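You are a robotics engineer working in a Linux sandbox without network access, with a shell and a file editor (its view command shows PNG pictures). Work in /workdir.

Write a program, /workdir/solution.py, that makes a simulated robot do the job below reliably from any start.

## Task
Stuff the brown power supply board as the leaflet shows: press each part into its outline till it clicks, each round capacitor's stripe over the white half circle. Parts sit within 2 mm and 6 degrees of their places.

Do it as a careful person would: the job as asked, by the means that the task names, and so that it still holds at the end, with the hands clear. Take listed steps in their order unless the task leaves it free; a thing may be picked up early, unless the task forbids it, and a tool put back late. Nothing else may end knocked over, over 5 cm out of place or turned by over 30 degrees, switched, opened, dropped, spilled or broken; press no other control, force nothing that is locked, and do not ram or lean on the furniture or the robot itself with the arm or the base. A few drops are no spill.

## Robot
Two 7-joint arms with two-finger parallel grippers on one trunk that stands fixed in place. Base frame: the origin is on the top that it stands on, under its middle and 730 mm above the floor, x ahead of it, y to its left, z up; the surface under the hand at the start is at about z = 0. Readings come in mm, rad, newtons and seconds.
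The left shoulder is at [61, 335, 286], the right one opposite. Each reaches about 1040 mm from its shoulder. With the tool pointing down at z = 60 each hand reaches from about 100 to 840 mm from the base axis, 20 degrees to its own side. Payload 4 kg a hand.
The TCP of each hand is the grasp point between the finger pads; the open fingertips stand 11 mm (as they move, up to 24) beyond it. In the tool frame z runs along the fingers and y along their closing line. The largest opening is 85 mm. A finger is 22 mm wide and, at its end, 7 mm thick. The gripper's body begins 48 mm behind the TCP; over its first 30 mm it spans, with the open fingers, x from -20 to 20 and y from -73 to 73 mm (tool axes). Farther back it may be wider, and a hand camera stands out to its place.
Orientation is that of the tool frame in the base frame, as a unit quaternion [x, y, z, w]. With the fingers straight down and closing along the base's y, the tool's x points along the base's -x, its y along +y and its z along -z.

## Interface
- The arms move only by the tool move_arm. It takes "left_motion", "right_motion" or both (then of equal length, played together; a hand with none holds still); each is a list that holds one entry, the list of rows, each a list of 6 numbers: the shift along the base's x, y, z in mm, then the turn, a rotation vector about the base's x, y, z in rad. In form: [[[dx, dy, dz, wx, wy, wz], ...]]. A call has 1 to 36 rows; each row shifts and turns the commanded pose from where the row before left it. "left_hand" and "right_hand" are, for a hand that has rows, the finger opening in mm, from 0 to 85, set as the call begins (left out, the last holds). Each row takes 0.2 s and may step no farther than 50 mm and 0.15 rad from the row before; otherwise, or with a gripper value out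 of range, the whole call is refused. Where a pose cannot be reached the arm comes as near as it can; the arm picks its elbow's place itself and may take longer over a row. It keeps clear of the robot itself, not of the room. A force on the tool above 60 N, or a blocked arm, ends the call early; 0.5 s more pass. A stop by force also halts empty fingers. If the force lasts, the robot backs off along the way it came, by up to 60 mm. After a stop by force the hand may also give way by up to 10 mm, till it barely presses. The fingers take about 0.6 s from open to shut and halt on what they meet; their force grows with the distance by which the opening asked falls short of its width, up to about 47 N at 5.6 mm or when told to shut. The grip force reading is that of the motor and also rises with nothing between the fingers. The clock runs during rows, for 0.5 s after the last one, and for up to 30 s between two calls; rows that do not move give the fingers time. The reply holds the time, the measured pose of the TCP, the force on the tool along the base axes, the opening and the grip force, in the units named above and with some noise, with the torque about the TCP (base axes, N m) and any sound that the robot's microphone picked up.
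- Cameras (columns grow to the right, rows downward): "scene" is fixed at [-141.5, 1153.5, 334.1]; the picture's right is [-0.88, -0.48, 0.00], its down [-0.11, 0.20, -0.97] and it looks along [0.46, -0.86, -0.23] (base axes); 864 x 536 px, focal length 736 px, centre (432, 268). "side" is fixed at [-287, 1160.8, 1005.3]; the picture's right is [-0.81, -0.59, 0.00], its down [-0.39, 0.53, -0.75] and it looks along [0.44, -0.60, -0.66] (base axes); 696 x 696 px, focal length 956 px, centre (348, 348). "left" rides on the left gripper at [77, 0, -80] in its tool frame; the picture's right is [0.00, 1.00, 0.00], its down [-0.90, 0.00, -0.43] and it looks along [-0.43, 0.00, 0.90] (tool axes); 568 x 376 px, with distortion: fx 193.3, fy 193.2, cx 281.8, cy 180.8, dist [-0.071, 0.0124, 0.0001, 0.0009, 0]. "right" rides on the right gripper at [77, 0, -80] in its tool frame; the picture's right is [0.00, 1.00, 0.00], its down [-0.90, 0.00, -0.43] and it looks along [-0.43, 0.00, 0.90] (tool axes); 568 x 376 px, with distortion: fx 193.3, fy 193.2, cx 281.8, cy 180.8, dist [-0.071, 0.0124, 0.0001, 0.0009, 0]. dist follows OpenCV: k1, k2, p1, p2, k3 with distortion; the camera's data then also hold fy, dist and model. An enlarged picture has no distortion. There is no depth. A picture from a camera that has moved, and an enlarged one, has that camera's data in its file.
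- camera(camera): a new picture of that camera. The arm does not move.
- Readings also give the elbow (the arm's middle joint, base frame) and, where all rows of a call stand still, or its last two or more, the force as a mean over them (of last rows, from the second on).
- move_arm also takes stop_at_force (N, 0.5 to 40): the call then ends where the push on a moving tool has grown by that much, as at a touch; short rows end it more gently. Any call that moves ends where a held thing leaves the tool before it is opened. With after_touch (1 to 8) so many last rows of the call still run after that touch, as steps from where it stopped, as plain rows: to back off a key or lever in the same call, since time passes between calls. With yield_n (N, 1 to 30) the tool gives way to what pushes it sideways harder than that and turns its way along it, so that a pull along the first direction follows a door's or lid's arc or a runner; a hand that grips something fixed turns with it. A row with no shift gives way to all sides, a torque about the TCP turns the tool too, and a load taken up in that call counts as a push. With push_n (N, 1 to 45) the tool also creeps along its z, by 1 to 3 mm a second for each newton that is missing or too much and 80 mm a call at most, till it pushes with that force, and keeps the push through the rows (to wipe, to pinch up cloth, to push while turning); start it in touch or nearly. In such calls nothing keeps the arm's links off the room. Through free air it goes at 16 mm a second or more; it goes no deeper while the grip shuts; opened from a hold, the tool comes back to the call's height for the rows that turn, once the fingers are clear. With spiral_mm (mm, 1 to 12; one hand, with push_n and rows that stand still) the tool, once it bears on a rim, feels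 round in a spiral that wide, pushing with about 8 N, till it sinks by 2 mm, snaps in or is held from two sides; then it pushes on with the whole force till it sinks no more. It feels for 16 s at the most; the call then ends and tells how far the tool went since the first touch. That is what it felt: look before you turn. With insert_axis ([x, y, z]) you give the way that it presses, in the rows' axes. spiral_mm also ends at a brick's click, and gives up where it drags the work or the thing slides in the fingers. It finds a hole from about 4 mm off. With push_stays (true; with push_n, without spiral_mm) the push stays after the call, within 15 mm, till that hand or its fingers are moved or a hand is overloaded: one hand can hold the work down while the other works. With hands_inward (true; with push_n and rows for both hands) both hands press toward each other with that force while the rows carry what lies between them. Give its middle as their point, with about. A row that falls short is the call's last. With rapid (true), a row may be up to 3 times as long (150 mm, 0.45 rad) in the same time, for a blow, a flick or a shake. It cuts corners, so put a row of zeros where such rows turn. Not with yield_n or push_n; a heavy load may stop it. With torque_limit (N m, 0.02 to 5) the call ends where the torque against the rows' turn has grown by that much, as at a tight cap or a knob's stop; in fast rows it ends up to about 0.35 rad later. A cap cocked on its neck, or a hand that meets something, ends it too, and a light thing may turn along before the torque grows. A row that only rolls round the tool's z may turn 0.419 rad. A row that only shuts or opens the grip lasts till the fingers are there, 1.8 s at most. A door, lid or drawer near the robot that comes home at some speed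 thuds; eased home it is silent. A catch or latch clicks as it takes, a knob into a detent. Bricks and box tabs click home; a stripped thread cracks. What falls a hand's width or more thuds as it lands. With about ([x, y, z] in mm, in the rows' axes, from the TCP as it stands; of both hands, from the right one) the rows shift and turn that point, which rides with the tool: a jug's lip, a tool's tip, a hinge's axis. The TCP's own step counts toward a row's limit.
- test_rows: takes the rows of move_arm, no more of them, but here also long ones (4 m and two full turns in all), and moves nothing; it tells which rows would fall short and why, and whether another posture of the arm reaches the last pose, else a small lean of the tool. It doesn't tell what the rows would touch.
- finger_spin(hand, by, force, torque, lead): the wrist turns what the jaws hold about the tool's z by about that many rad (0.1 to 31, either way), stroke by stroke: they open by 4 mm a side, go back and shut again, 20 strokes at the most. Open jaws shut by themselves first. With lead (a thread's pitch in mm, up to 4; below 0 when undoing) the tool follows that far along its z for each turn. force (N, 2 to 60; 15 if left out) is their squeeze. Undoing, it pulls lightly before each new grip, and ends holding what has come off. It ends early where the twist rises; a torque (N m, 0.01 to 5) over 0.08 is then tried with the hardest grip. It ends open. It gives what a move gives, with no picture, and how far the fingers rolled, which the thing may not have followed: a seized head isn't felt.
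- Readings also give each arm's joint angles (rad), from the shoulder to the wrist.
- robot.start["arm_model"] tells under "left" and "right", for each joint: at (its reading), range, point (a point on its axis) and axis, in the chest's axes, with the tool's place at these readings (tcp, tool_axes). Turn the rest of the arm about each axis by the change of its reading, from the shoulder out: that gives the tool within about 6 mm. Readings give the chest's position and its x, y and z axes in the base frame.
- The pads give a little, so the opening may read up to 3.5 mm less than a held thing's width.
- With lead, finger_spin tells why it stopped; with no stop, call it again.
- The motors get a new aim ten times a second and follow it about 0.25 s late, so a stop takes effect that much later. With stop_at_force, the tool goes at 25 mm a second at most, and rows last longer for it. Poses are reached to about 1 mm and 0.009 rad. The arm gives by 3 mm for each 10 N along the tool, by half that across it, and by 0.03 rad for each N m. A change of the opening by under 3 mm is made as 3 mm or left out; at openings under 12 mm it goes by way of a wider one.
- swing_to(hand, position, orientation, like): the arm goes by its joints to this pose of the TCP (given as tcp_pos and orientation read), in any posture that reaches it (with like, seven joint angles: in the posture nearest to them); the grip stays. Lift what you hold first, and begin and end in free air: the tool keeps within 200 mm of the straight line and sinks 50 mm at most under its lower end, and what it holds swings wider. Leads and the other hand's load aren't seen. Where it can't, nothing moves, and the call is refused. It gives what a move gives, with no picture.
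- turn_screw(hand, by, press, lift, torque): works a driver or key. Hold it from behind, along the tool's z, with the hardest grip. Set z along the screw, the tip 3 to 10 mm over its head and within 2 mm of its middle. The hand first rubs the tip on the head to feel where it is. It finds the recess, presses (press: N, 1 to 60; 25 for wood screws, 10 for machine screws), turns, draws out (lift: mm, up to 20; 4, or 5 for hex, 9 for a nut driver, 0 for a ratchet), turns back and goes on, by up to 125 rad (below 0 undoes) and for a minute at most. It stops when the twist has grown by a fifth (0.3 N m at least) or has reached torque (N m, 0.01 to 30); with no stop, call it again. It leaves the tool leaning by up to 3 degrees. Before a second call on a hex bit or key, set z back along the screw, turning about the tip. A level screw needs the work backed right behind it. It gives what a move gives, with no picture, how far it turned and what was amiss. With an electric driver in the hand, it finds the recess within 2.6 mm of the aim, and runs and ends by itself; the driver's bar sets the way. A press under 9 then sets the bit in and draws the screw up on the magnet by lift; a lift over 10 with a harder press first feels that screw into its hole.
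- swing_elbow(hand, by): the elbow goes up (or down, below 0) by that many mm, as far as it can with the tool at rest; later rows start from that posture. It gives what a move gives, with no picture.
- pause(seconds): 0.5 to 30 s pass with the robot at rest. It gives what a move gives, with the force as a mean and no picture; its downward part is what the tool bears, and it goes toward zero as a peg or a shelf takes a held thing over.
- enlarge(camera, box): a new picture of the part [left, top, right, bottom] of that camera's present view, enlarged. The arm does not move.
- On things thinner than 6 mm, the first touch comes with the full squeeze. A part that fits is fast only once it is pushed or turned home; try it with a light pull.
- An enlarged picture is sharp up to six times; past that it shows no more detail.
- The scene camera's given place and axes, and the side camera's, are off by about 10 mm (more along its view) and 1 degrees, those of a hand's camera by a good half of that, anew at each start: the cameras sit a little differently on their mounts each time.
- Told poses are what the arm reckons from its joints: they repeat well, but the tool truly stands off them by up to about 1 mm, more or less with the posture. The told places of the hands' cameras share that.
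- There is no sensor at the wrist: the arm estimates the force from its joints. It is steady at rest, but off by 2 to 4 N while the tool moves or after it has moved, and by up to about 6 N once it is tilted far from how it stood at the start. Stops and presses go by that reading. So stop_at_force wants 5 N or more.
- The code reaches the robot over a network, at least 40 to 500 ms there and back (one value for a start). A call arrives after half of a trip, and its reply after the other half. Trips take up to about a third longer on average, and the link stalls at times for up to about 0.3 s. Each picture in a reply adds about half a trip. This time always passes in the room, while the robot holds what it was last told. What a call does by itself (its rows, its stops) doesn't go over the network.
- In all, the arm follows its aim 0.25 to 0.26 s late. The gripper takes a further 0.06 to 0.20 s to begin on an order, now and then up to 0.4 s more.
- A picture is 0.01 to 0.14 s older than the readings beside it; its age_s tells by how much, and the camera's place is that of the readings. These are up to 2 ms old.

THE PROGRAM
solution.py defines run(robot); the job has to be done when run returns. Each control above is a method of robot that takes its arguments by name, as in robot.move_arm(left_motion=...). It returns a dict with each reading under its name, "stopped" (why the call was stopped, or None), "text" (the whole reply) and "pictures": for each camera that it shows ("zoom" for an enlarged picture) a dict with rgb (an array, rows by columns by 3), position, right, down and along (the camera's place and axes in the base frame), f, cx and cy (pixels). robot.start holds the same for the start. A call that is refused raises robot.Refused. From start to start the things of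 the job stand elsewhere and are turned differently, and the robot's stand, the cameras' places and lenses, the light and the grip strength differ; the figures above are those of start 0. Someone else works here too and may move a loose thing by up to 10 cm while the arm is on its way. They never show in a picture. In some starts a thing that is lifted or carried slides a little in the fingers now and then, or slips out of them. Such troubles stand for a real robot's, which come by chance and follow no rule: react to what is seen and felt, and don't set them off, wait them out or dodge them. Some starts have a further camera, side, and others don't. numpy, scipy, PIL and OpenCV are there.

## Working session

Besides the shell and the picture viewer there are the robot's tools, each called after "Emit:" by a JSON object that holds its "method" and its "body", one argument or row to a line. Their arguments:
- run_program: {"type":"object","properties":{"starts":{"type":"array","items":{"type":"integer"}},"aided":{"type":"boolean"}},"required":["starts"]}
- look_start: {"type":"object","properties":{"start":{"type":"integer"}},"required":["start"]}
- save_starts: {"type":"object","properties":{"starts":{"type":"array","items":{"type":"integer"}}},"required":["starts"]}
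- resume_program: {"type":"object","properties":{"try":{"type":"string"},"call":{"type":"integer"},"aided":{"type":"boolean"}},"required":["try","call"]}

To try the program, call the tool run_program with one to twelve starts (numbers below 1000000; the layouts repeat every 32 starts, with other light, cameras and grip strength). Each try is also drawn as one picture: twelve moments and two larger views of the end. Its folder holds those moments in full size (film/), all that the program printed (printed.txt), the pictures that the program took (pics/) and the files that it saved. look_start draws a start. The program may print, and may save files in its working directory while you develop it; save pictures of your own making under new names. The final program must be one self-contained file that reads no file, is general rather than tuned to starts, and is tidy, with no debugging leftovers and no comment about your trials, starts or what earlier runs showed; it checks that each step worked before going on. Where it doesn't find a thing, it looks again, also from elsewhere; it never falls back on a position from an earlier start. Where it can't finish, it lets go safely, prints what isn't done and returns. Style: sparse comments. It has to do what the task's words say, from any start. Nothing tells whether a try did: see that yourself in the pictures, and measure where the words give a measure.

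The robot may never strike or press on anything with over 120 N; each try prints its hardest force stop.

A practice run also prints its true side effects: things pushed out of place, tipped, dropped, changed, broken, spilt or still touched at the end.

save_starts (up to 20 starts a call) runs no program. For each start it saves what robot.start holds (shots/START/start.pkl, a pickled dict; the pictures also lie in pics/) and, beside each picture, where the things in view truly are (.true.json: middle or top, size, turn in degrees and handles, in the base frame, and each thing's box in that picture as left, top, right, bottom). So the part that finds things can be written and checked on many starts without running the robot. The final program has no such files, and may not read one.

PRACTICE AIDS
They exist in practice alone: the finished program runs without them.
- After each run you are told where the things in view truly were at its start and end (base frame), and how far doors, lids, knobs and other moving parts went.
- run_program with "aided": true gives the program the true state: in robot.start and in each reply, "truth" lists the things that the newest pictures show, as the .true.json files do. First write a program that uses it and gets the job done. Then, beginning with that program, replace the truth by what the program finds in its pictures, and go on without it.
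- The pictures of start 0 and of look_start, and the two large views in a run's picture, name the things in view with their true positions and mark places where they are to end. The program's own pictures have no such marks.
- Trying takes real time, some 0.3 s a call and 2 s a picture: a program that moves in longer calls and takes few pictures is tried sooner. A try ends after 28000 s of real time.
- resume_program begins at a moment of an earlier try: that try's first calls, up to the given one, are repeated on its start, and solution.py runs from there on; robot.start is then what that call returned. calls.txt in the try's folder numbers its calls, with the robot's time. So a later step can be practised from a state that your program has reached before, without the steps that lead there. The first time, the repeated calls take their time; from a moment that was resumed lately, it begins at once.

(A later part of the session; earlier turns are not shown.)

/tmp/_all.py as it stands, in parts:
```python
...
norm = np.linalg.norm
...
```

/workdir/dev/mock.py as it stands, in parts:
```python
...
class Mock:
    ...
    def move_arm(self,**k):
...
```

View /workdir/tmp/a.png

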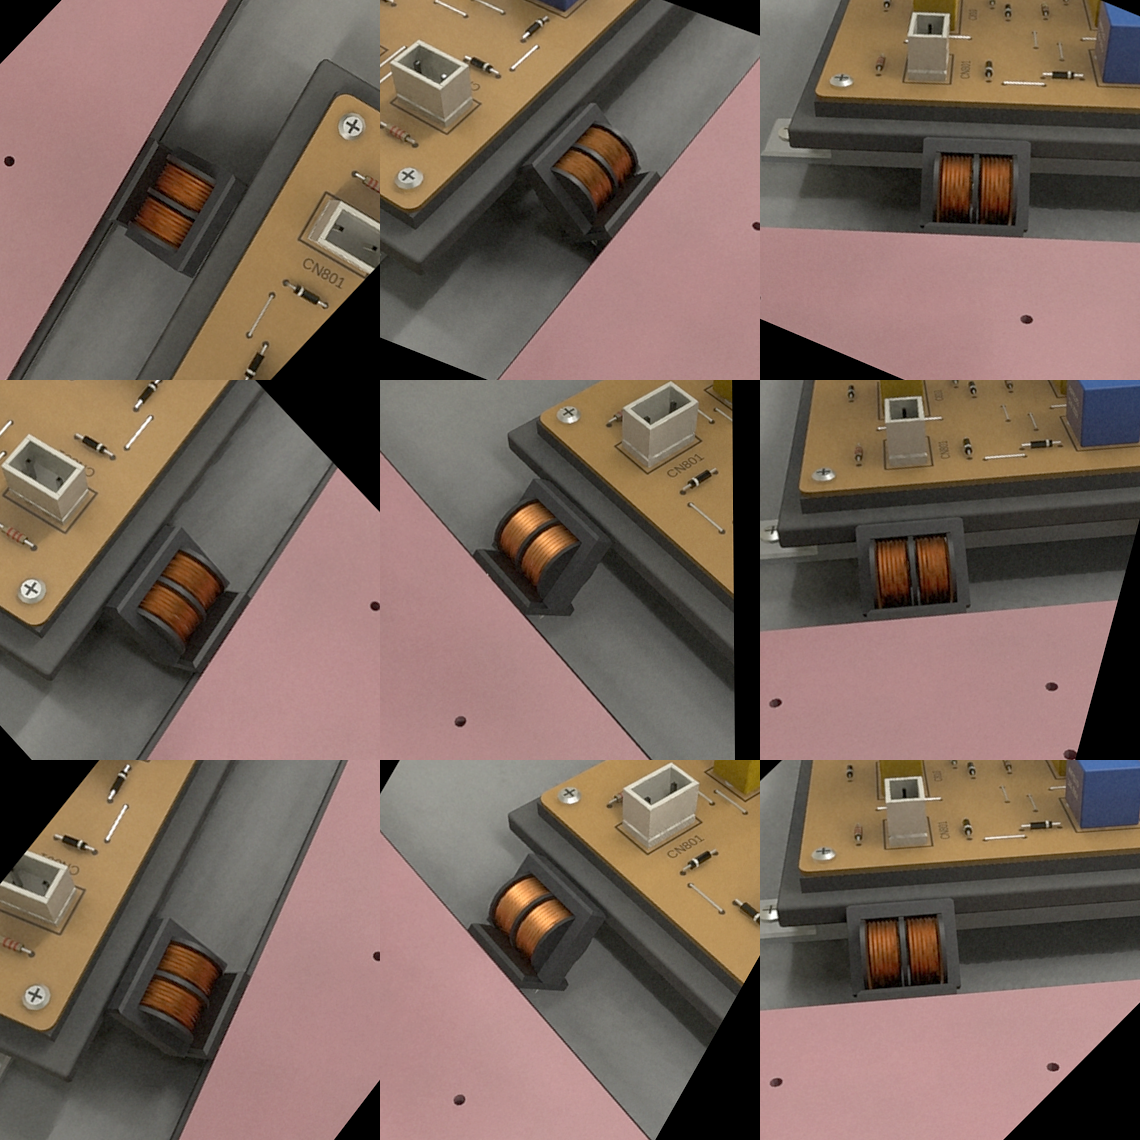

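```bash
cd /workdir && ls runs | grep -E "start4$"; for r in $(ls runs | grep -E "^02[1-7]_start4$"); do echo $r; grep -A7 -E "^== .*choke \[31" runs/$r/log.txt | cut -c1-200 | head -24; done; awk '$2>2403 && $2<2436' runs/028_start36/trace.txt | cut -c1-250; awk '$2>2300 && $2<2320' runs/028_start36/trace.txt | cut -c1-250
```

```text
017_start4
020_start4
021_start4
023_start4
024_start4
025_start4
021_start4
023_start4
024_start4
025_start4
1236 2403.4 pause left 1 [0 0 0 0 0 0] {'seconds': 0.5} [314.9, 448.4, 115.8] [-0.3, -0.2, -1.1] 33.6 None []
1238 2416.4 move_arm left 1 [0. 0. 0. 0. 0. 0.] {'left_hand': 34.0} [314.9, 448.4, 115.8] [-0.3, -0.1, -1.2] 33.6 None []
1239 2418.7 swing_to left 1 [0 0 0 0 0 0] {} [262.0, 424.7, 140.1] [0.3, 1.4, 1.4] 33.6 None []
1240 2421.0 swing_to left 1 [0 0 0 0 0 0] {} [327.2, 382.4, 104.5] [-1.0, 1.1, -0.1] 33.6 None []
1241 2422.1 pause left 1 [0 0 0 0 0 0] {'seconds': 0.5} [327.3, 382.7, 104.6] [-1.0, 1.2, -0.1] 33.6 None []
1243 2424.8 move_arm left 4 [  0.49   9.71 -38.39   0.02   0.    -0.01] {'stop_at_force': 14} [327.6, 392.1, 66.5] [1.0, -0.4, 0.6] 33.6 None []
1244 2427.2 move_arm left 9 [  0.54   8.64 -29.11  -0.    -0.     0.  ] {'stop_at_force': 7} [328.2, 400.8, 37.2] [-1.6, -0.1, 3.7] 33.6 None []
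1245 2429.3 move_arm left 6 [0. 0. 0. 0. 0. 0.] {'left_hand': 0.0} [328.3, 400.8, 37.3] [-1.3, -0.4, 4.1] 25.2 None []
1246 2431.0 move_arm left 5 [ 0.  0. 25.  0.  0.  0.] {} [328.6, 400.8, 62.8] [0.2, 0.5, 0.2] 0.0 stopped in row 5 (left hand): the held thing left the tool; the commanded pose is now the measured one []
1247 2432.6 move_arm left 5 [ 0.    0.   68.65  0.    0.    0.  ] {} [328.8, 401.0, 131.9] [-0.7, -0.6, -0.5] 0.0 None []
1248 2435.6 swing_to left 1 [0 0 0 0 0 0] {} [244.2, 442.2, 310.7] [2.5, -0.7, -1.3] 0.0 None []
1179 2300.8 swing_to right 1 [0 0 0 0 0 0] {} [556.0, -53.9, 339.1] [-0.4, -1.0, 0.0] 34.0 None []
1180 2303.5 swing_to right 1 [0 0 0 0 0 0] {} [318.4, 382.5, 104.2] [-0.8, -2.0, 0.0] 34.0 None []
1181 2304.5 pause left 1 [0 0 0 0 0 0] {'seconds': 0.5} [290.1, 543.0, 235.9] [-2.0, 1.1, -1.5] 33.6 None []
1183 2307.3 move_arm right 4 [  1.41   9.89 -38.38   0.     0.    -0.  ] {'stop_at_force': 14} [320.4, 391.9, 66.4] [-1.7, -1.2, 1.1] 34.0 None []
1184 2309.5 move_arm right 8 [  0.47   8.17 -28.85   0.     0.     0.01] {'stop_at_force': 7} [320.9, 400.3, 37.7] [0.8, -0.7, 1.5] 34.0 None []
1185 2311.7 move_arm right 6 [0. 0. 0. 0. 0. 0.] {'right_hand': 0.0} [321.0, 400.3, 38.0] [0.9, -0.9, 1.7] 25.2 None []
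1186 2313.2 move_arm right 5 [ 0.  0. 25.  0.  0.  0.] {} [320.6, 400.3, 41.2] [6.1, 11.3, -13.1] 24.8 None []
1187 2315.1 move_arm right 6 [ 0.    0.   90.25  0.    0.    0.  ] {} [320.4, 396.9, 43.7] [1.8, -0.6, -0.1] 24.8 stopped in row 6 (right hand): the arm was blocked (hand on something outside); the commanded pose is now the measured one []
1188 2316.5 swing_to right 1 [0 0 0 0 0 0] {} [348.5, 335.2, 75.6] [-0.2, 1.4, 3.4] 0.0 stopped (right hand): the force on the tool passed its limit at 79 N (the readings are from after the stop); the commanded pose is now the measured one []
1189 2317.9 move_arm right 4 [ 0.    0.   55.85  0.    0.    0.  ] {} [324.7, 397.1, 102.9] [-0.2, -1.0, -0.4] 0.0 None []
```

```bash
cd /workdir && cat src/c_parts.py
```

```text
# The parts. Each stands on the origin of its own frame as it does on the board, pins down, stripe toward -y.

PIN, STRIPE = 4.0, 38
# Per colour: hue in degrees and its tolerance, range of saturation, range of brightness.
COLOURS = {
    'red': (4, 7, 0.5, 2.5, 20, 255), 'yellow': (52, 6, 0.55, 3, 40, 255), 'blue': (225, 19, 0.35, 2.5, 25, 255),
    'green': (142, 14, 0.25, 2, 20, 255), 'teal': (181, 12, 0.28, 2, 25, 255), 'copper': (27, 8, 0.6, 2.5, 0, 120),
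    'brown': (22, 9, 0.25, 0.8, 10, 100), 'cream': (51, 12, 0.14, 0.33, 55, 255), 'white': (0, 999, 0, 0.13, 85, 255),
    'dark': (0, 999, 0, 0.16, 0, 75), 'metal': (0, 999, 0, 0.12, 45, 255), 'pink': (350, 14, 0.17, 0.5, 60, 255),
    'ivory': (48, 16, 0.12, 0.38, 55, 255), 'chalk': (0, 999, 0, 0.15, 85, 255), 'mirror': (15, 28, 0, 0.8, 45, 255),
    'any': (0, 999, 0, 9, 0, 255)}
# In the shade of the fingers, pale and glossy things take on the tint of what is around.
SHADED = {**COLOURS, 'ivory': (45, 45, 0.05, 0.7, 30, 255), 'chalk': (0, 999, 0, 0.4, 35, 255), 'metal': (0, 999, 0, 0.3, 30, 255),
          'dark': (15, 28, 0, 0.55, 0, 80), 'white': (0, 999, 0, 0.25, 75, 255), 'mirror': (15, 35, 0, 1.1, 25, 255),
          'green': (125, 45, 0.08, 2, 10, 255), 'cream': (45, 25, 0.1, 0.6, 50, 255), 'copper': (24, 12, 0.35, 2.5, 0, 170),
          'teal': (178, 22, 0.14, 2, 15, 255), 'brown': (18, 18, 0.15, 1.1, 10, 110)}
NAMES = list(COLOURS)
CUBE = frame(Rot.create_group('O').as_matrix().round())


def spans(*ranges):
    return [(-r, r) if np.isscalar(r) else r for r in ranges]


def thinned(points, weights, count):
    return points[np.searchsorted(np.cumsum(weights), (np.arange(count) + 0.5) * weights.sum() / count)]


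def box(x, y, z, radius=0):
    corners = grid(*[(low + radius, high - radius) for low, high in spans(x, y, z)])
    if not radius:
        return corners
    ball = unit(grid(*[(0, 1, 2)] * 3)[1:])
    ball = np.unique(ball.round(6), axis=0)
    return np.vstack([c + radius * ball * s for c, s in zip(corners, grid(*[(-1, 1)] * 3))])


def lathe(profile, angles=np.arange(0, 360, 15), at=(0, 0)):
    a = np.radians(angles)
    return np.vstack([np.c_[at[0] + r * np.sin(a), at[1] - r * np.cos(a), np.full(len(a), z)] for r, z in profile])


def bevelled(x, y, z, bevel):
    return np.vstack([box(x, y, (z[0], z[1] - bevel)), box(x - bevel, y, z)])


class Piece:
    """A convex piece of one colour, with points on its faces and along its edges."""

    def __init__(self, colour, corners, weight=1.0):
        self.colour, self.weight, self.corners = NAMES.index(colour), weight, corners
        hull = ConvexHull(corners)
        self.planes = np.unique(hull.equations.round(4) + 0.0, axis=0)
        normals, triangles = hull.equations[:, :3], corners[hull.simplices]
        area = norm(np.cross(*(triangles[:, 1:] - triangles[:, :1]).transpose(1, 0, 2)), axis=1) / 2
        count = int(np.clip(area.sum() / 3, 12, 500))
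        picks = np.searchsorted(np.cumsum(area), (np.arange(count) + 0.5) * area.sum() / count)
        P = (triangles[picks] * RANDOM.dirichlet([1, 1, 1], count)[..., None]).sum(1)
        self.faces = np.c_[P, normals[picks], np.tile([area.sum() / count, self.colour], (count, 1))]
        i, k = np.nonzero(hull.neighbors > np.arange(len(area))[:, None])
        j = hull.neighbors[i, k]
        i, j, k = (v[(normals[i] * normals[j]).sum(1) < 0.9999] for v in (i, j, k))
        a, b = triangles[i, (k + 1) % 3], triangles[i, (k + 2) % 3]
        length = norm(b - a, axis=1)
        counts = np.where(length > 0.3, np.ceil(length / max(1.3 / weight, length.max() / 40)), 0).astype(int)
        e = np.repeat(np.arange(len(a)), counts)
        share = np.concatenate([(np.arange(n) + 0.5) / n for n in counts])
        self.edges = np.c_[a[e] + share[:, None] * (b - a)[e], unit(b - a)[e], normals[i][e], normals[j][e],
                           weight * length[e] / counts[e], np.full(len(e), self.colour)]

    def depth(self, P):
        return -(P @ self.planes[:, :3].T + self.planes[:, 3]).max(-1)

    def span(self, P, way, skin=0):
        """Where lines through some points enter and leave the piece."""
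        room, rate = -(P @ self.planes[:, :3].T + self.planes[:, 3] + skin), self.planes[:, :3] @ way + 1e-7
        return (room[:, rate < 0] / rate[rate < 0]).max(1), (room[:, rate > 0] / rate[rate > 0]).min(1)

    def hides(self, P, toward):
        enter, leave = self.span(P, toward, 0.12)
        return leave > np.maximum(enter, 0.05)


class Shape:
    """A rigid thing made of convex pieces."""

    def __init__(self, pieces):
        self.pieces, self.aspects, self.sketches = [Piece(*p) for p in pieces], {}, {}
        faces, edges = (np.vstack([getattr(p, key) for p in self.pieces]) for key in ('faces', 'edges'))
        buried = [np.max([p.depth(P[:, :3]) for p in self.pieces], 0) > 0.1 for P in (faces, edges)]
        self.faces, edges = faces[~buried[0]], edges[~buried[1]]
        angle = np.radians(np.arange(15, 360, 30))[:, None, None]
        ring = edges[:, :3] + 0.25 * (np.cos(angle) * edges[:, 6:9] + np.sin(angle) * np.cross(edges[:, 3:6], edges[:, 6:9]))
        filled = np.any([(p.depth(ring) > 0) & (edges[:, 13] == p.colour) for p in self.pieces], 0).sum(0)
        sharp = (edges[:, 6:9] * edges[:, 9:12]).sum(1) < 0.75
        self.edges = edges[~(sharp & (filled == 6)) & (filled < 11)]
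        corners = np.vstack([p.corners for p in self.pieces])
        self.hull = corners[ConvexHull(corners).vertices]
        self.middle = (corners.min(0) * [1, 1, 0] + corners.max(0)) / 2
        self.reach = norm(self.hull - self.middle, axis=1).max()

    def aspect(self, toward, fineness):
        """What shows from a direction: face points (place, area, colour) and edge points (place, way, outward, length, colour)."""
        key = tuple(np.round(unit(toward) * fineness))
        if key not in self.aspects:
            if len(self.aspects) > 150:
                self.aspects.clear()
            d, faces, edges = unit(key), self.faces, self.edges
            faces = faces[faces[:, 3:6] @ d > 0.15]
            one, two = edges[:, 6:9] @ d, edges[:, 9:12] @ d
            rim, sharp = one * two <= 0, (edges[:, 6:9] * edges[:, 9:12]).sum(1) < 0.75
            length = edges[:, 12] * norm(np.cross(edges[:, 3:6], d), axis=1) * np.where(rim, 1, 0.5)
            edges = np.c_[edges[:, :6], edges[:, 6:9] + edges[:, 9:12], length, edges[:, 13]]
            edges = edges[(rim | sharp) & (np.maximum(one, two) > 0) & (np.abs(edges[:, 3:6] @ d) < 0.9)]
            faces = np.c_[faces[:, :3], faces[:, 6] * (faces[:, 3:6] @ d), faces[:, 7]]
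            P = np.vstack([faces[:, :3], edges[:, :3]])
            shown = ~np.any([p.hides(P, d) for p in self.pieces], 0)
            self.aspects[key] = faces[shown[:len(faces)]].astype('f4'), edges[shown[len(faces):]].astype('f4')
        return self.aspects[key]

    def sketch(self, towards):
        """A few evenly spread points of the aspects from many directions."""
        keys, index = np.unique(np.round(unit(towards) * 3), axis=0, return_inverse=True)
        for key in set(map(tuple, keys)) - set(self.sketches):
            faces, edges = self.aspect(key, 3)
            self.sketches[key] = thinned(faces, faces[:, 3], 30), thinned(edges, edges[:, 9], 50)
        return (np.array([self.sketches[tuple(key)][i] for key in keys])[index] for i in (0, 1))


def header(colour, x):
    return [(colour, box(x, 5, (0, 2.2))), (colour, box(x - 0.5, 4.5, (2.2, 2.8)), 0.01), (colour, box(x, 5, (2.8, 12))),
            ('any', box(x - 0.9, 4.1, (12, 12.15)), 0.5)]


def can(colour, stripe, r, height):
    lip, disc, vent, top = r + 0.15, 0.72 * r, 0.58 * r, (height + 0.25, height + 0.3)
    band = [(lip, 0.7), (lip, height - 0.7), (lip - 0.7, height + 0.1), (disc, height + 0.1)]
    return [(colour, lathe([(r - 0.7, 0), (r, 0.7), (r, height - 0.7), (r - 0.7, height)])),
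            (stripe, lathe(band, np.linspace(-1, 1, 5) * (STRIPE + 18 / r))), ('metal', lathe([(disc, height), (disc, top[0])]), 0.6),
            ('any', box(vent, 0.25, top), 1.2), ('any', box(0.25, vent, top), 1.2)]


def transformer(tape, base, core, band, coil, flange, label, bevel, radius):
    top = core[2][1]
    return [('dark', box(*base)), ('dark', bevelled(core[0] - 0.15, core[1], (core[2][0], top - 0.15), bevel)),
            (tape, bevelled(core[0], band, core[2], bevel)), (tape, box(*coil, radius)), ('dark', box(*flange)),
            ('white', box(label, band, (top, top + 0.15)))]


def choke():
    def drum(r, x0, x1):
        return lathe([(r, x0), (r, x1)])[:, [2, 1, 0]] + 12 * Z
    return [('dark', box(11, 9, (0, 2.5))), ('dark', box(12.5, 3, (19.5, 23.5))),
            ('dark', box((9.4, 12.5), 3, (2.5, 19.5))), ('dark', box((-12.5, -9.4), 3, (2.5, 19.5))),
            ('copper', drum(8.6, -8.3, 8.3)), ('dark', drum(9, -0.6, 0.6)),
            ('dark', drum(9, 8.3, 9.4)), ('dark', drum(9, -9.4, -8.3))]


def heat_sink():
    fins = [('mirror', box((a, a + 1.4), (2, 9), (0, 32)), 0.5) for a in np.linspace(-20, 18.6, 8)]
    screw = ('any', box(3, (-6, -1.5), (15, 21)), 0.01)
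    return [('mirror', box(20, (-1.5, 2), (0, 32))), ('dark', box(5, (-6, -1.5), (3, 15))), screw] + fins


class Kind(Shape):
    """A kind of part, with the score of a usual right fit, the block that it fills and the ways that it can rest."""

    def __init__(self, name, usual, pins, pieces):
        weight = 1.6 + len(pieces) / 4
        legs = [('any', lathe([(0.5, 0), (0.5, 0.8 - PIN), (0.2, -PIN)], np.arange(0, 360, 30), p), weight) for p in pins]
        super().__init__(pieces + legs)
        self.name, self.usual, self.pins, self.round = name, usual, np.array(pins, float), 'round' in name
        body = np.vstack([p[1] for p in pieces])
        self.low, self.high = body.min(0), body.max(0)
        self.size = self.high - self.low
        self.block = Solid(*zip(self.low, self.high), radius=self.size[0] / 2 * self.round)
        self.solids = [self.block, Solid(*zip(self.pins.min(0) - 0.5, self.pins.max(0) + 0.5), (-PIN, 0))]
        self.keyed = self.round or sorted(map(tuple, self.pins)) != sorted(map(tuple, -self.pins))
        if self.round:
            rolls = [90, -90, 0, 180, 45, -45, 135, -135]
        else:
            rolls = [0, 180, 90, -90] if self.keyed else [0, 90]
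        rests = np.array([turn(X, 90) @ turn(Z, r) for r in rolls] + [turn(X, 180)] + [np.eye(4)] * (len(pins) > 2))
        self.rests = np.array([self.rested(T, (0, 0, 0)) for T in rests])
        # Poses that look much the same.
        twins = [T for T in CUBE if np.abs(np.abs(T[:3, :3]) @ self.size / self.size - 1).max() < 0.25]
        if self.round:
            twins = [T @ turn(Z, a) for T in (np.eye(4), turn(X, 180)) for a in range(0, 360, 30)]
        self.twins = shift(*self.middle) @ np.array(twins) @ shift(*-self.middle)

    def differ(self, A, B):
        """Whether two poses differ in more than what the part's symmetry allows."""
        a, b = (apply(T, np.c_[self.pins, np.zeros(len(self.pins))]) for T in (A, B))
        return norm(a - b if self.keyed else np.minimum(abs(a - b), abs(a - b[::-1])), axis=1).max() > 2.5

    def rested(self, T, place):
        """A pose turned like T with the middle over a place and the lowest point on it."""
        return shift(*(place - np.r_[apply(T, self.middle)[:2], apply(T, self.hull)[:, 2].min()])) @ T


def make_kinds():
    return {
        'relay': Kind('blue relay', 0.58, [(-7, 0), (6, 6), (6, -6)], [('blue', box(9.38, 7.88, (0.1, 15.9)))]),
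        'long': Kind('long cream header', 0.72, [(12, 0), (-12, 0)], header('ivory', 15)),
        'short': Kind('short white header', 0.6, [(4, 0), (-4, 0)], header('chalk', 7)),
        'red': Kind('red dipped capacitor', 0.66, [(8.75, 0), (-8.75, 0)], [('red', box(11.4, 5.7, (0.2, 19.5), 3.8))]),
        'yellow': Kind('yellow block capacitor', 0.65, [(11.25, 0), (-11.25, 0)], [('yellow', box(13, 6, (0, 20)))]),
        'green': Kind('green round capacitor', 0.51, [(0, 3.75), (0, -3.75)], can('green', 'cream', 8, 26)),
        'black': Kind('black round capacitor', 0.58, [(0, 2.5), (0, -2.5)], can('dark', 'white', 6.25, 20)),
        'choke': Kind('copper line choke', 0.55, grid((6.5, -6.5), (5, -5)), choke()),
        'large': Kind('large yellow transformer', 0.38, [(7, 13), (-7, 13), (12, -13), (-12, -13)],
                      transformer('yellow', (15, 16, (0, 2.5)), (17.7, 5.5, (4.2, 30)), 4, (11.5, 14, (5, 22.3)),
                                  (12, 14.5, (22.3, 22.9)), (-11, 4), 1, 1.5)),
        'teal': Kind('small teal transformer', 0.46, [(0, 7.5), (7, -7.5), (-7, -7.5)],
                     transformer('teal', (9, 10, (0, 3)), (10.5, 3.75, (4.2, 20)), 2.6, (7, 8.5, (4.5, 14)),
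                                 (7.3, 9, (14, 14.6)), (-7.5, 2.5), 0.7, 2.5)),
        'brown': Kind('big brown round capacitor', 0.46, [(0, 5), (0, -5)], can('brown', 'white', 12.5, 40)),
        'sink': Kind('finned heat sink', 0.7, [(17, 0), (-17, 0), (0, -4)], heat_sink())}


KINDS = make_kinds()
# The leaflet's steps in their order: kind and place on the board.
SLOTS = [('relay', -104, 6), ('long', 97, -60), ('short', -108, 58),
         ('red', -102, -52), ('red', -18, -52), ('yellow', -72, 58), ('yellow', -66, 6),
         ('green', 68, 18), ('green', 103, 18), ('green', 103, -18), ('black', 68, -18), ('black', 55, -56),
         ('choke', -31, 56), ('choke', -26, 6), ('large', 23, 3), ('teal', 20, -52),
         ('brown', -60, -50), ('sink', 23, 58), ('sink', 86, 58)]
HOLES = np.array([(x + a, y + b, 0) for key, x, y in SLOTS for a, b in KINDS[key].pins])
NEEDED = {key: sum(slot[0] == key for slot in SLOTS) for key in KINDS}
for _k, _v in KINDS.items(): _v.label = _k
```

```bash
cd /workdir && sed -n 1114,1124p runs/028_start36/calls.txt | cut -c1-200; cp solution.py tmp/solution_028.py; cat > solution.py <<'E'
import numpy as np
def run(robot):
    def show(tag, r):
        print(tag, r['time'], r['right_tcp_pos'], 'F', r['right_contact_force'], 'M', r['right_moment'], r['right_grip_width'], r['stopped'], flush=True)
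    show('start', robot.start)
    robot.enlarge(camera='right', box=[237, 200, 332, 263])
    for i in range(9):
        r = robot.move_arm(right_motion=[[[0, 0, 1.5, 0, 0, 0], [0] * 6, [0] * 6]])
        show('up', r)
        if np.linalg.norm(r['right_contact_force']) > 25:
            break
    print(r['text'])
    robot.camera(camera='right')
    robot.camera(camera='left')
    r = robot.move_arm(right_motion=[[[0, 0, -1.5 * (i + 1), 0, 0, 0], [0] * 6, [0] * 6]])
    show('back', r)
    for sign in (-1, 1):
        for i in range(8):
            r = robot.move_arm(right_motion=[[[0, 0, 0, sign * 0.06, 0, 0], [0] * 6, [0] * 6]], about=[0, 1, -22])
            show('turn %d' % sign, r)
            if np.linalg.norm(r['right_contact_force']) > 12:
                break
        r = robot.move_arm(right_motion=[[[0, 0, 0, -sign * 0.06, 0, 0]] * (i + 1) + [[0] * 6, [0] * 6]], about=[0, 1, -22])
        show('back', r)
E
```

```text
1114 2170.5 s pause
1115 2170.6 s enlarge
1116 2173.2 s move_arm
1117 2175.4 s move_arm
1118 2177.3 s move_arm
1119 2178.9 s move_arm
1120 2180.8 s move_arm
1121 2182.0 s swing_to
1122 2183.5 s swing_to
1123 2185.0 s move_arm
1124 2189.8 s swing_to
```

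Emit:
{"method": "resume_program", "body": {
  "try": "028_start36",
  "call": 1118
}}

```text
start 36: the program ran to its end; ended at 2212 s after 23 calls; force stops 0; side effects: psu choke is still touched; picture: runs/029_start36/film.png
truly, at the start (base frame, mm): short white header middle [284.0, 40.0, 5.0], turned 125.0 degrees; long cream header middle [150.0, 242.0, 5.0], turned -135.0 degrees; blue relay middle [372.0, 579.0, 8.0], turned 7.0 degrees; yellow block capacitor middle [267.0, -22.0, 6.0], turned -41.0 degrees; yellow block capacitor middle [387.0, 172.0, 7.0], turned -91.0 degrees; red dipped capacitor middle [285.0, 628.0, 6.0], turned 107.0 degrees; red dipped capacitor middle [415.0, 642.0, 6.0], turned -171.0 degrees; black round capacitor middle [121.0, -120.0, 6.0], turned -141.0 degrees; black round capacitor middle [335.0, 111.0, 6.0], turned -35.0 degrees; green round capacitor middle [457.0, 554.0, 8.0], turned -134.0 degrees; green round capacitor middle [98.0, 205.0, 8.0], turned -82.0 degrees; green round capacitor middle [401.0, -213.0, 8.0], turned -89.0 degrees; copper line choke middle [315.0, 403.0, 14.0], turned 0.0 degrees; copper line choke middle [420.0, 239.0, 9.0], turned -6.0 degrees; small teal transformer middle [115.0, -44.0, 10.0], turned -83.0 degrees; large yellow transformer middle [595.0, -117.0, 17.0], turned -160.0 degrees
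truly, at the end (base frame, mm): short white header middle [329.0, 368.0, 34.0], turned -90.0 degrees; long cream header middle [211.0, 163.0, 34.0], turned 90.0 degrees; blue relay middle [277.0, 364.0, 36.0], turned -90.0 degrees; yellow block capacitor middle [329.0, 332.0, 38.0], turned 89.0 degrees; yellow block capacitor middle [277.0, 326.0, 38.0], turned 90.0 degrees; red dipped capacitor middle [219.0, 362.0, 37.0], turned 90.0 degrees; red dipped capacitor middle [219.0, 278.0, 37.0], turned 90.0 degrees; black round capacitor middle [253.0, 192.0, 39.0], turned -86.0 degrees; black round capacitor middle [215.0, 205.0, 39.0], turned -93.0 degrees; green round capacitor middle [253.0, 157.0, 42.0], turned -88.0 degrees; green round capacitor middle [289.0, 192.0, 41.0], turned -90.0 degrees; green round capacitor middle [289.0, 157.0, 42.0], turned -92.0 degrees; copper line choke middle [314.0, 403.0, 15.0], turned -1.0 degrees; copper line choke middle [327.0, 291.0, 40.0], turned 90.0 degrees; small teal transformer middle [115.0, -44.0, 10.0], turned -83.0 degrees; large yellow transformer middle [595.0, -117.0, 17.0], turned -160.0 degrees
p 2190.0 [316.0, 400.6, 40.5] F [-1.7, -1.7, 0.2] M [0.21, -0.2, -0.11] 24.8 None
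up 2191.2 [315.8, 400.8, 41.2] F [-1.4, -1.3, -1.2] M [0.22, -0.2, -0.13] 24.8 None
up 2192.3 [315.7, 400.8, 41.2] F [-1.5, -1.5, -3.9] M [0.26, -0.25, -0.16] 24.8 None
up 2193.5 [315.7, 400.8, 41.3] F [-1.2, -0.9, -7.4] M [0.28, -0.27, -0.15] 24.8 None
up 2194.7 [315.7, 400.8, 41.3] F [-0.9, -0.2, -7.7] M [0.3, -0.3, -0.18] 24.8 None
up 2195.9 [315.7, 400.9, 41.3] F [-0.3, 1.2, -8.4] M [0.35, -0.31, -0.17] 24.8 None
up 2197.0 [315.7, 400.9, 41.3] F [-0.1, 1.9, -8.7] M [0.37, -0.33, -0.17] 24.8 None
up 2198.2 [315.7, 400.9, 41.3] F [0.4, 3.3, -9.2] M [0.38, -0.33, -0.17] 24.8 None
time: 2198.2
left_tcp_pos: [290.9, 542.9, 236.2]
left_orientation: [0.93, 0.367, 0.0, -0.001]
left_contact_force: [-0.5, -0.8, -0.4]
left_mean force: [-0.5, -0.77, -0.34]
left_moment: [0.21, -0.03, 0.07]
left_grip_width: 33.6
left_gripper_force: 0.0
left_joint angles: [-0.688, 0.099, 0.066, 2.002, -0.005, 1.04, 0.007]
left_elbow: [88.9, 360.9, 704.9]
right_tcp_pos: [315.7, 400.9, 41.3]
right_orientation: [0.702, 0.7, 0.094, -0.09]
right_contact_force: [0.4, 3.3, -9.2]
right_mean force: [0.43, 3.29, -9.29]
right_moment: [0.38, -0.33, -0.17]
right_grip_width: 24.8
right_gripper_force: 39.6
right_joint angles: [1.192, 1.23, -0.021, 0.618, -0.082, 1.049, 0.405]
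right_elbow: [211.9, 36.0, 426.9]
right joints allow a turn about the tool's z of: [3.665, -2.793]
chest position: [-0.0, -0.0, 285.7]
chest axes: [[1.0, 0.0, -0.0001], [0.0, 1.0, -0.0001], [0.0001, 0.0001, 1.0]]
back 2199.6 [315.8, 400.8, 41.3] F [-2.7, -5.8, 0.5] M [0.07, -0.19, -0.15] 24.8 None
turn -1 2201.5 [315.8, 402.2, 38.7] F [-1.5, -2.0, 3.1] M [0.12, -0.08, -0.08] 24.8 None
turn -1 2202.9 [316.5, 403.3, 39.2] F [-0.6, -1.3, 3.4] M [0.21, -0.05, -0.05] 24.8 None
turn -1 2203.7 [316.1, 403.0, 39.3] F [0.8, -0.7, 5.6] M [0.13, 0.02, -0.08] 24.8 None
turn -1 2204.4 [315.9, 402.7, 39.4] F [0.6, 0.9, 5.0] M [0.11, 0.02, -0.07] 24.8 None
turn -1 2205.2 [315.7, 402.4, 39.4] F [2.1, 4.5, 3.4] M [0.09, 0.04, -0.06] 24.8 None
turn -1 2206.0 [315.7, 402.5, 39.4] F [3.4, 7.0, 3.1] M [0.2, 0.16, -0.02] 24.8 None
turn -1 2206.8 [315.6, 402.5, 39.4] F [4.8, 12.4, 1.2] M [0.19, 0.17, -0.03] 24.8 None
back 2209.3 [314.9, 394.1, 37.7] F [2.1, 10.4, 3.9] M [-0.47, 0.06, -0.22] 24.8 None
turn 1 2210.5 [314.7, 393.2, 37.9] F [3.0, 14.5, 1.3] M [-0.43, 0.1, -0.2] 24.8 None
back 2211.7 [314.2, 394.0, 38.3] F [1.2, 10.7, 1.9] M [-0.01, -0.07, -0.14] 24.8 None
```

```bash
cd /workdir && head -4 runs/029_start36/printed.txt; ls runs/029_start36 runs/029_start36/pics runs/029_start36/film | head -50
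```

```text
start 2187.5 [315.7, 400.6, 38.0] F [-1.4, -1.3, 0.8] M [0.14, -0.18, -0.08] 24.8 None
up 2188.8 [315.6, 400.7, 38.8] F [-1.2, -1.0, 0.0] M [0.16, -0.11, -0.07] 24.8 None
up 2190.0 [316.0, 400.6, 40.5] F [-1.7, -1.7, 0.2] M [0.21, -0.2, -0.11] 24.8 None
up 2191.2 [315.8, 400.8, 41.2] F [-1.4, -1.3, -1.2] M [0.22, -0.2, -0.13] 24.8 None
runs/029_start36:
calls.txt
film
film.png
pics
printed.txt
solution.py

runs/029_start36/film:
00_0s.png
01_63s.png
02_116s.png
03_194s.png
04_310s.png
05_487s.png
06_798s.png
07_992s.png
08_1229s.png
09_1515s.png
10_1874s.png
11_2212s.png

runs/029_start36/pics:
1187_zoom.json
1187_zoom.png
1198_right.json
1198_right.png
1199_left.json
1199_left.png
```

View /workdir/runs/029_start36/film.png

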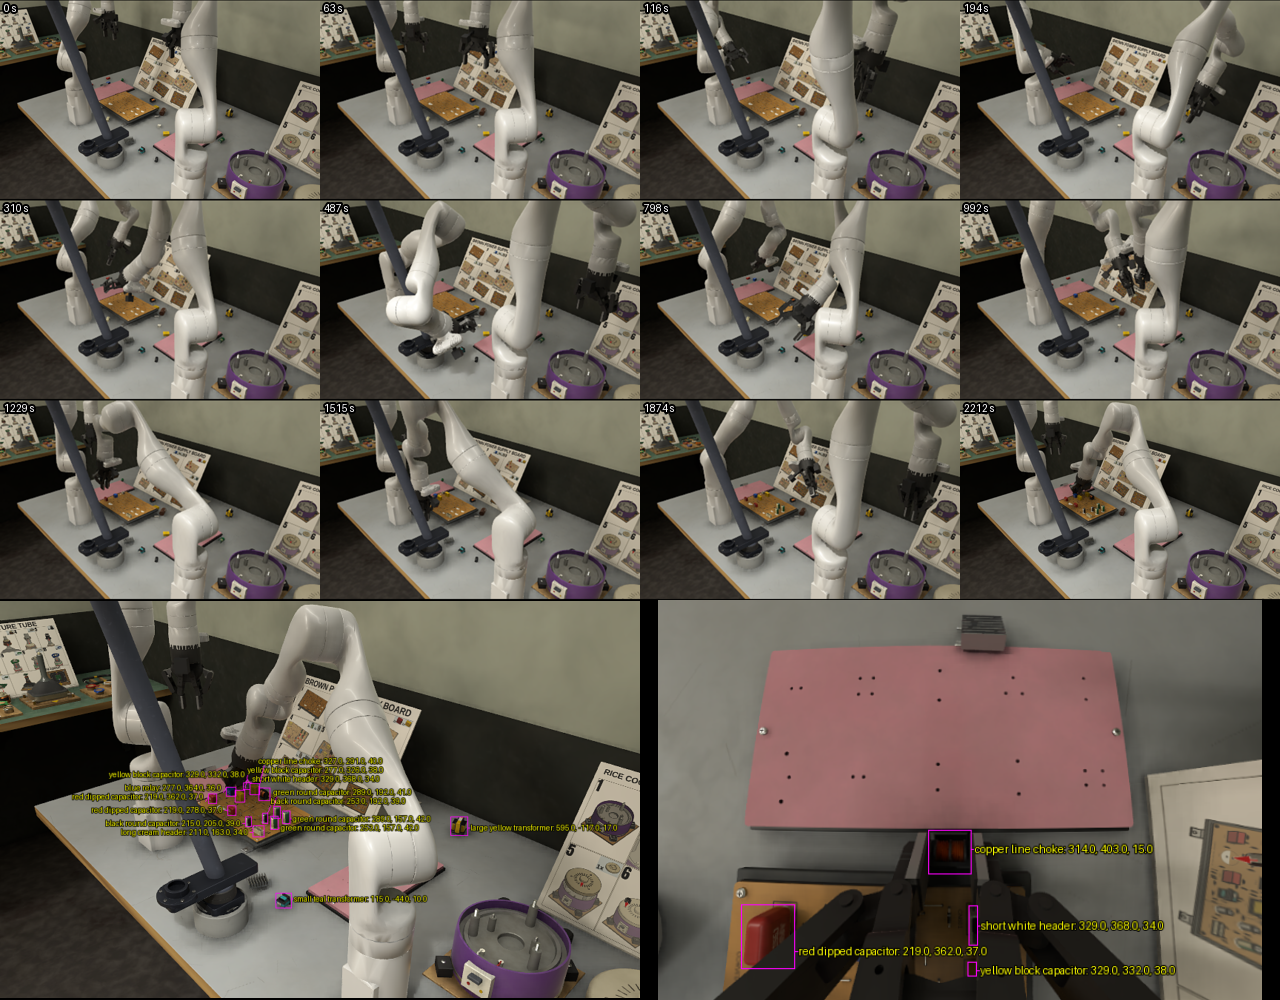

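```bash
cd /workdir && cat > solution.py <<'E'
import numpy as np
def run(robot):
    def show(tag, r):
        print(tag, r['time'], r['right_tcp_pos'], 'F', r['right_contact_force'], r['right_grip_width'], (r['stopped'] or '')[:70], flush=True)
    show('start', robot.start)
    axis, Z = np.array([0, -0.7, 0.72]), np.array([0, 0, 1.])
    for way in [Z, axis, Z, axis, Z, axis, Z]:
        r = robot.move_arm(right_motion=[[[*(5 * way), 0, 0, 0]] * 5 + [[0] * 6]], stop_at_force=8)
        show(way, r)
        if r['right_tcp_pos'][2] > 55:
            break
E
```

```text
(no output)
```

Emit:
{"method": "resume_program", "body": {
  "try": "028_start36",
  "call": 1118
}}

```text
start 36: the program ran to its end; ended at 2195 s after 7 calls; force stops 0; side effects: psu choke is still touched; picture: runs/030_start36/film.png
truly, at the start (base frame, mm): short white header middle [284.0, 40.0, 5.0], turned 125.0 degrees; long cream header middle [150.0, 242.0, 5.0], turned -135.0 degrees; blue relay middle [372.0, 579.0, 8.0], turned 7.0 degrees; yellow block capacitor middle [267.0, -22.0, 6.0], turned -41.0 degrees; yellow block capacitor middle [387.0, 172.0, 7.0], turned -91.0 degrees; red dipped capacitor middle [285.0, 628.0, 6.0], turned 107.0 degrees; red dipped capacitor middle [415.0, 642.0, 6.0], turned -171.0 degrees; black round capacitor middle [121.0, -120.0, 6.0], turned -141.0 degrees; black round capacitor middle [335.0, 111.0, 6.0], turned -35.0 degrees; green round capacitor middle [457.0, 554.0, 8.0], turned -134.0 degrees; green round capacitor middle [98.0, 205.0, 8.0], turned -82.0 degrees; green round capacitor middle [401.0, -213.0, 8.0], turned -89.0 degrees; copper line choke middle [315.0, 403.0, 14.0], turned 0.0 degrees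; copper line choke middle [420.0, 239.0, 9.0], turned -6.0 degrees; small teal transformer middle [115.0, -44.0, 10.0], turned -83.0 degrees; large yellow transformer middle [595.0, -117.0, 17.0], turned -160.0 degrees
truly, at the end (base frame, mm): short white header middle [329.0, 368.0, 34.0], turned -90.0 degrees; long cream header middle [211.0, 163.0, 34.0], turned 90.0 degrees; blue relay middle [277.0, 364.0, 36.0], turned -90.0 degrees; yellow block capacitor middle [329.0, 332.0, 38.0], turned 89.0 degrees; yellow block capacitor middle [277.0, 326.0, 38.0], turned 90.0 degrees; red dipped capacitor middle [219.0, 362.0, 37.0], turned 90.0 degrees; red dipped capacitor middle [219.0, 278.0, 37.0], turned 90.0 degrees; black round capacitor middle [253.0, 192.0, 39.0], turned -86.0 degrees; black round capacitor middle [215.0, 205.0, 39.0], turned -93.0 degrees; green round capacitor middle [253.0, 157.0, 42.0], turned -88.0 degrees; green round capacitor middle [289.0, 192.0, 41.0], turned -90.0 degrees; green round capacitor middle [289.0, 157.0, 42.0], turned -92.0 degrees; copper line choke middle [314.0, 403.0, 17.0], turned 0.0 degrees; copper line choke middle [327.0, 291.0, 40.0], turned 90.0 degrees; small teal transformer middle [115.0, -44.0, 10.0], turned -83.0 degrees; large yellow transformer middle [595.0, -117.0, 17.0], turned -160.0 degrees
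start 2187.5 [315.7, 400.6, 38.0] F [-1.4, -1.3, 0.8] 24.8 
[0. 0. 1.] 2188.8 [315.4, 400.4, 41.6] F [-1.1, -0.8, -1.2] 24.8 stopped in row 3 (right hand): the force on the tool changed by as muc
[ 0.   -0.7   0.72] 2189.8 [315.3, 400.3, 41.5] F [0.3, -1.3, 1.4] 24.8 stopped in row 2 (right hand): the force on the tool changed by as muc
[0. 0. 1.] 2191.0 [315.2, 400.3, 41.6] F [0.2, -1.6, 1.2] 24.8 stopped in row 3 (right hand): the force on the tool changed by as muc
[ 0.   -0.7   0.72] 2192.0 [315.2, 400.1, 41.5] F [0.2, -1.8, 1.6] 24.8 stopped in row 2 (right hand): the force on the tool changed by as muc
[0. 0. 1.] 2193.2 [315.2, 400.2, 41.6] F [-0.1, -1.7, 1.7] 24.8 stopped in row 3 (right hand): the force on the tool changed by as muc
[ 0.   -0.7   0.72] 2194.2 [315.0, 400.0, 41.5] F [-1.0, -1.2, 1.1] 24.8 stopped in row 2 (right hand): the force on the tool changed by as muc
[0. 0. 1.] 2195.3 [315.2, 400.1, 41.6] F [-1.1, -1.0, 0.9] 24.8 stopped in row 3 (right hand): the force on the tool changed by as muc
```

```bash
cd /workdir && cat > solution.py <<'E'
import numpy as np
def run(robot):
    def show(tag, r):
        print(tag, r['time'], r['right_tcp_pos'], 'F', r['right_contact_force'], r['right_grip_width'], (r['stopped'] or '')[:70], flush=True)
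    def go(way, far, **k):
        n = int(np.ceil(far / 5))
        r = robot.move_arm(right_motion=[[[*(far / n * np.array(way, float)), 0, 0, 0]] * n + [[0] * 6] * ('yield_n' not in k)], **k)
        show((way, far, k), r)
        return r
    show('start', robot.start)
    r = go((0, 0, 1), 25, stop_at_force=8)
    r = go((0, 0, -1), r['right_tcp_pos'][2] - 38.5, stop_at_force=12)
    for _ in range(3):
        r = go((1, 0, 0), 25, stop_at_force=15, yield_n=3)
        z = r['right_tcp_pos'][2]
        r = go((0, 0, 1), 25, stop_at_force=8)
        if not r['stopped']:
            break
        r = go((0, -0.7, 0.7), 25, stop_at_force=8)
        if not r['stopped']:
            break
        r = go((0, 0, -1), max(r['right_tcp_pos'][2] - z, 0.1), stop_at_force=12)
    robot.camera(camera='right')
E
```

```text
(no output)
```

Emit:
{"method": "resume_program", "body": {
  "try": "028_start36",
  "call": 1118
}}

```text
start 36: the program ran to its end; ended at 2203 s after 13 calls; force stops 0; side effects: psu choke is still touched; picture: runs/031_start36/film.png
truly, at the start (base frame, mm): short white header middle [284.0, 40.0, 5.0], turned 125.0 degrees; long cream header middle [150.0, 242.0, 5.0], turned -135.0 degrees; blue relay middle [372.0, 579.0, 8.0], turned 7.0 degrees; yellow block capacitor middle [267.0, -22.0, 6.0], turned -41.0 degrees; yellow block capacitor middle [387.0, 172.0, 7.0], turned -91.0 degrees; red dipped capacitor middle [285.0, 628.0, 6.0], turned 107.0 degrees; red dipped capacitor middle [415.0, 642.0, 6.0], turned -171.0 degrees; black round capacitor middle [121.0, -120.0, 6.0], turned -141.0 degrees; black round capacitor middle [335.0, 111.0, 6.0], turned -35.0 degrees; green round capacitor middle [457.0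, 554.0, 8.0], turned -134.0 degrees; green round capacitor middle [98.0, 205.0, 8.0], turned -82.0 degrees; green round capacitor middle [401.0, -213.0, 8.0], turned -89.0 degrees; copper line choke middle [315.0, 403.0, 14.0], turned 0.0 degrees; copper line choke middle [420.0, 239.0, 9.0], turned -6.0 degrees; small teal transformer middle [115.0, -44.0, 10.0], turned -83.0 degrees; large yellow transformer middle [595.0, -117.0, 17.0], turned -160.0 degrees
truly, at the end (base frame, mm): short white header middle [329.0, 368.0, 34.0], turned -90.0 degrees; long cream header middle [211.0, 163.0, 34.0], turned 90.0 degrees; blue relay middle [277.0, 364.0, 36.0], turned -90.0 degrees; yellow block capacitor middle [329.0, 332.0, 38.0], turned 89.0 degrees; yellow block capacitor middle [277.0, 326.0, 38.0], turned 90.0 degrees; red dipped capacitor middle [219.0, 362.0, 37.0], turned 90.0 degrees; red dipped capacitor middle [219.0, 278.0, 37.0], turned 90.0 degrees; black round capacitor middle [253.0, 192.0, 39.0], turned -86.0 degrees; black round capacitor middle [215.0, 205.0, 39.0], turned -93.0 degrees; green round capacitor middle [253.0, 157.0, 42.0], turned -88.0 degrees; green round capacitor middle [289.0, 192.0, 41.0], turned -90.0 degrees; green round capacitor middle [289.0, 157.0, 42.0], turned -92.0 degrees; copper line choke middle [390.0, 403.0, 39.0], turned 0.0 degrees; copper line choke middle [327.0, 291.0, 40.0], turned 90.0 degrees; small teal transformer middle [115.0, -44.0, 10.0], turned -83.0 degrees; large yellow transformer middle [595.0, -117.0, 17.0], turned -160.0 degrees
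start 2187.5 [315.7, 400.6, 38.0] F [-1.4, -1.3, 0.8] 24.8 
((0, 0, 1), 25, {'stop_at_force': 8}) 2188.8 [315.4, 400.4, 41.6] F [-1.1, -0.8, -1.2] 24.8 stopped in row 3 (right hand): the force on the tool changed by as muc
((0, 0, -1), 3.1000000000000014, {'stop_at_force': 12}) 2189.8 [315.2, 400.7, 38.1] F [-1.5, -1.9, 0.8] 24.8 
((1, 0, 0), 25, {'stop_at_force': 15, 'yield_n': 3}) 2191.3 [340.7, 400.8, 38.0] F [-0.6, 2.3, 0.7] 24.8 
((0, 0, 1), 25, {'stop_at_force': 8}) 2192.6 [340.6, 400.4, 41.1] F [-0.2, 0.2, 0.2] 24.8 stopped in row 4 (right hand): the force on the tool changed by as muc
((0, -0.7, 0.7), 25, {'stop_at_force': 8}) 2193.7 [340.1, 400.0, 41.0] F [-1.2, -0.7, 0.2] 24.8 stopped in row 2 (right hand): the force on the tool changed by as muc
((0, 0, -1), 3.0, {'stop_at_force': 12}) 2194.7 [340.4, 400.4, 40.7] F [-1.9, -2.8, 3.7] 24.8 
((1, 0, 0), 25, {'stop_at_force': 15, 'yield_n': 3}) 2196.3 [365.5, 401.1, 38.1] F [-2.5, -0.1, 0.3] 24.8 
((0, 0, 1), 25, {'stop_at_force': 8}) 2197.5 [365.7, 400.8, 41.5] F [-0.1, -0.1, -0.2] 24.8 stopped in row 3 (right hand): the force on the tool changed by as muc
((0, -0.7, 0.7), 25, {'stop_at_force': 8}) 2198.5 [365.3, 400.8, 41.4] F [-0.3, 0.6, -0.4] 24.8 stopped in row 2 (right hand): the force on the tool changed by as muc
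((0, 0, -1), 3.299999999999997, {'stop_at_force': 12}) 2199.5 [365.8, 400.7, 40.6] F [0.1, -0.4, 3.7] 24.8 
((1, 0, 0), 25, {'stop_at_force': 15, 'yield_n': 3}) 2201.1 [391.1, 400.7, 38.3] F [-0.9, 0.3, 0.2] 24.8 
((0, 0, 1), 25, {'stop_at_force': 8}) 2202.8 [390.3, 400.3, 62.6] F [0.1, 0.0, -1.0] 24.8
```

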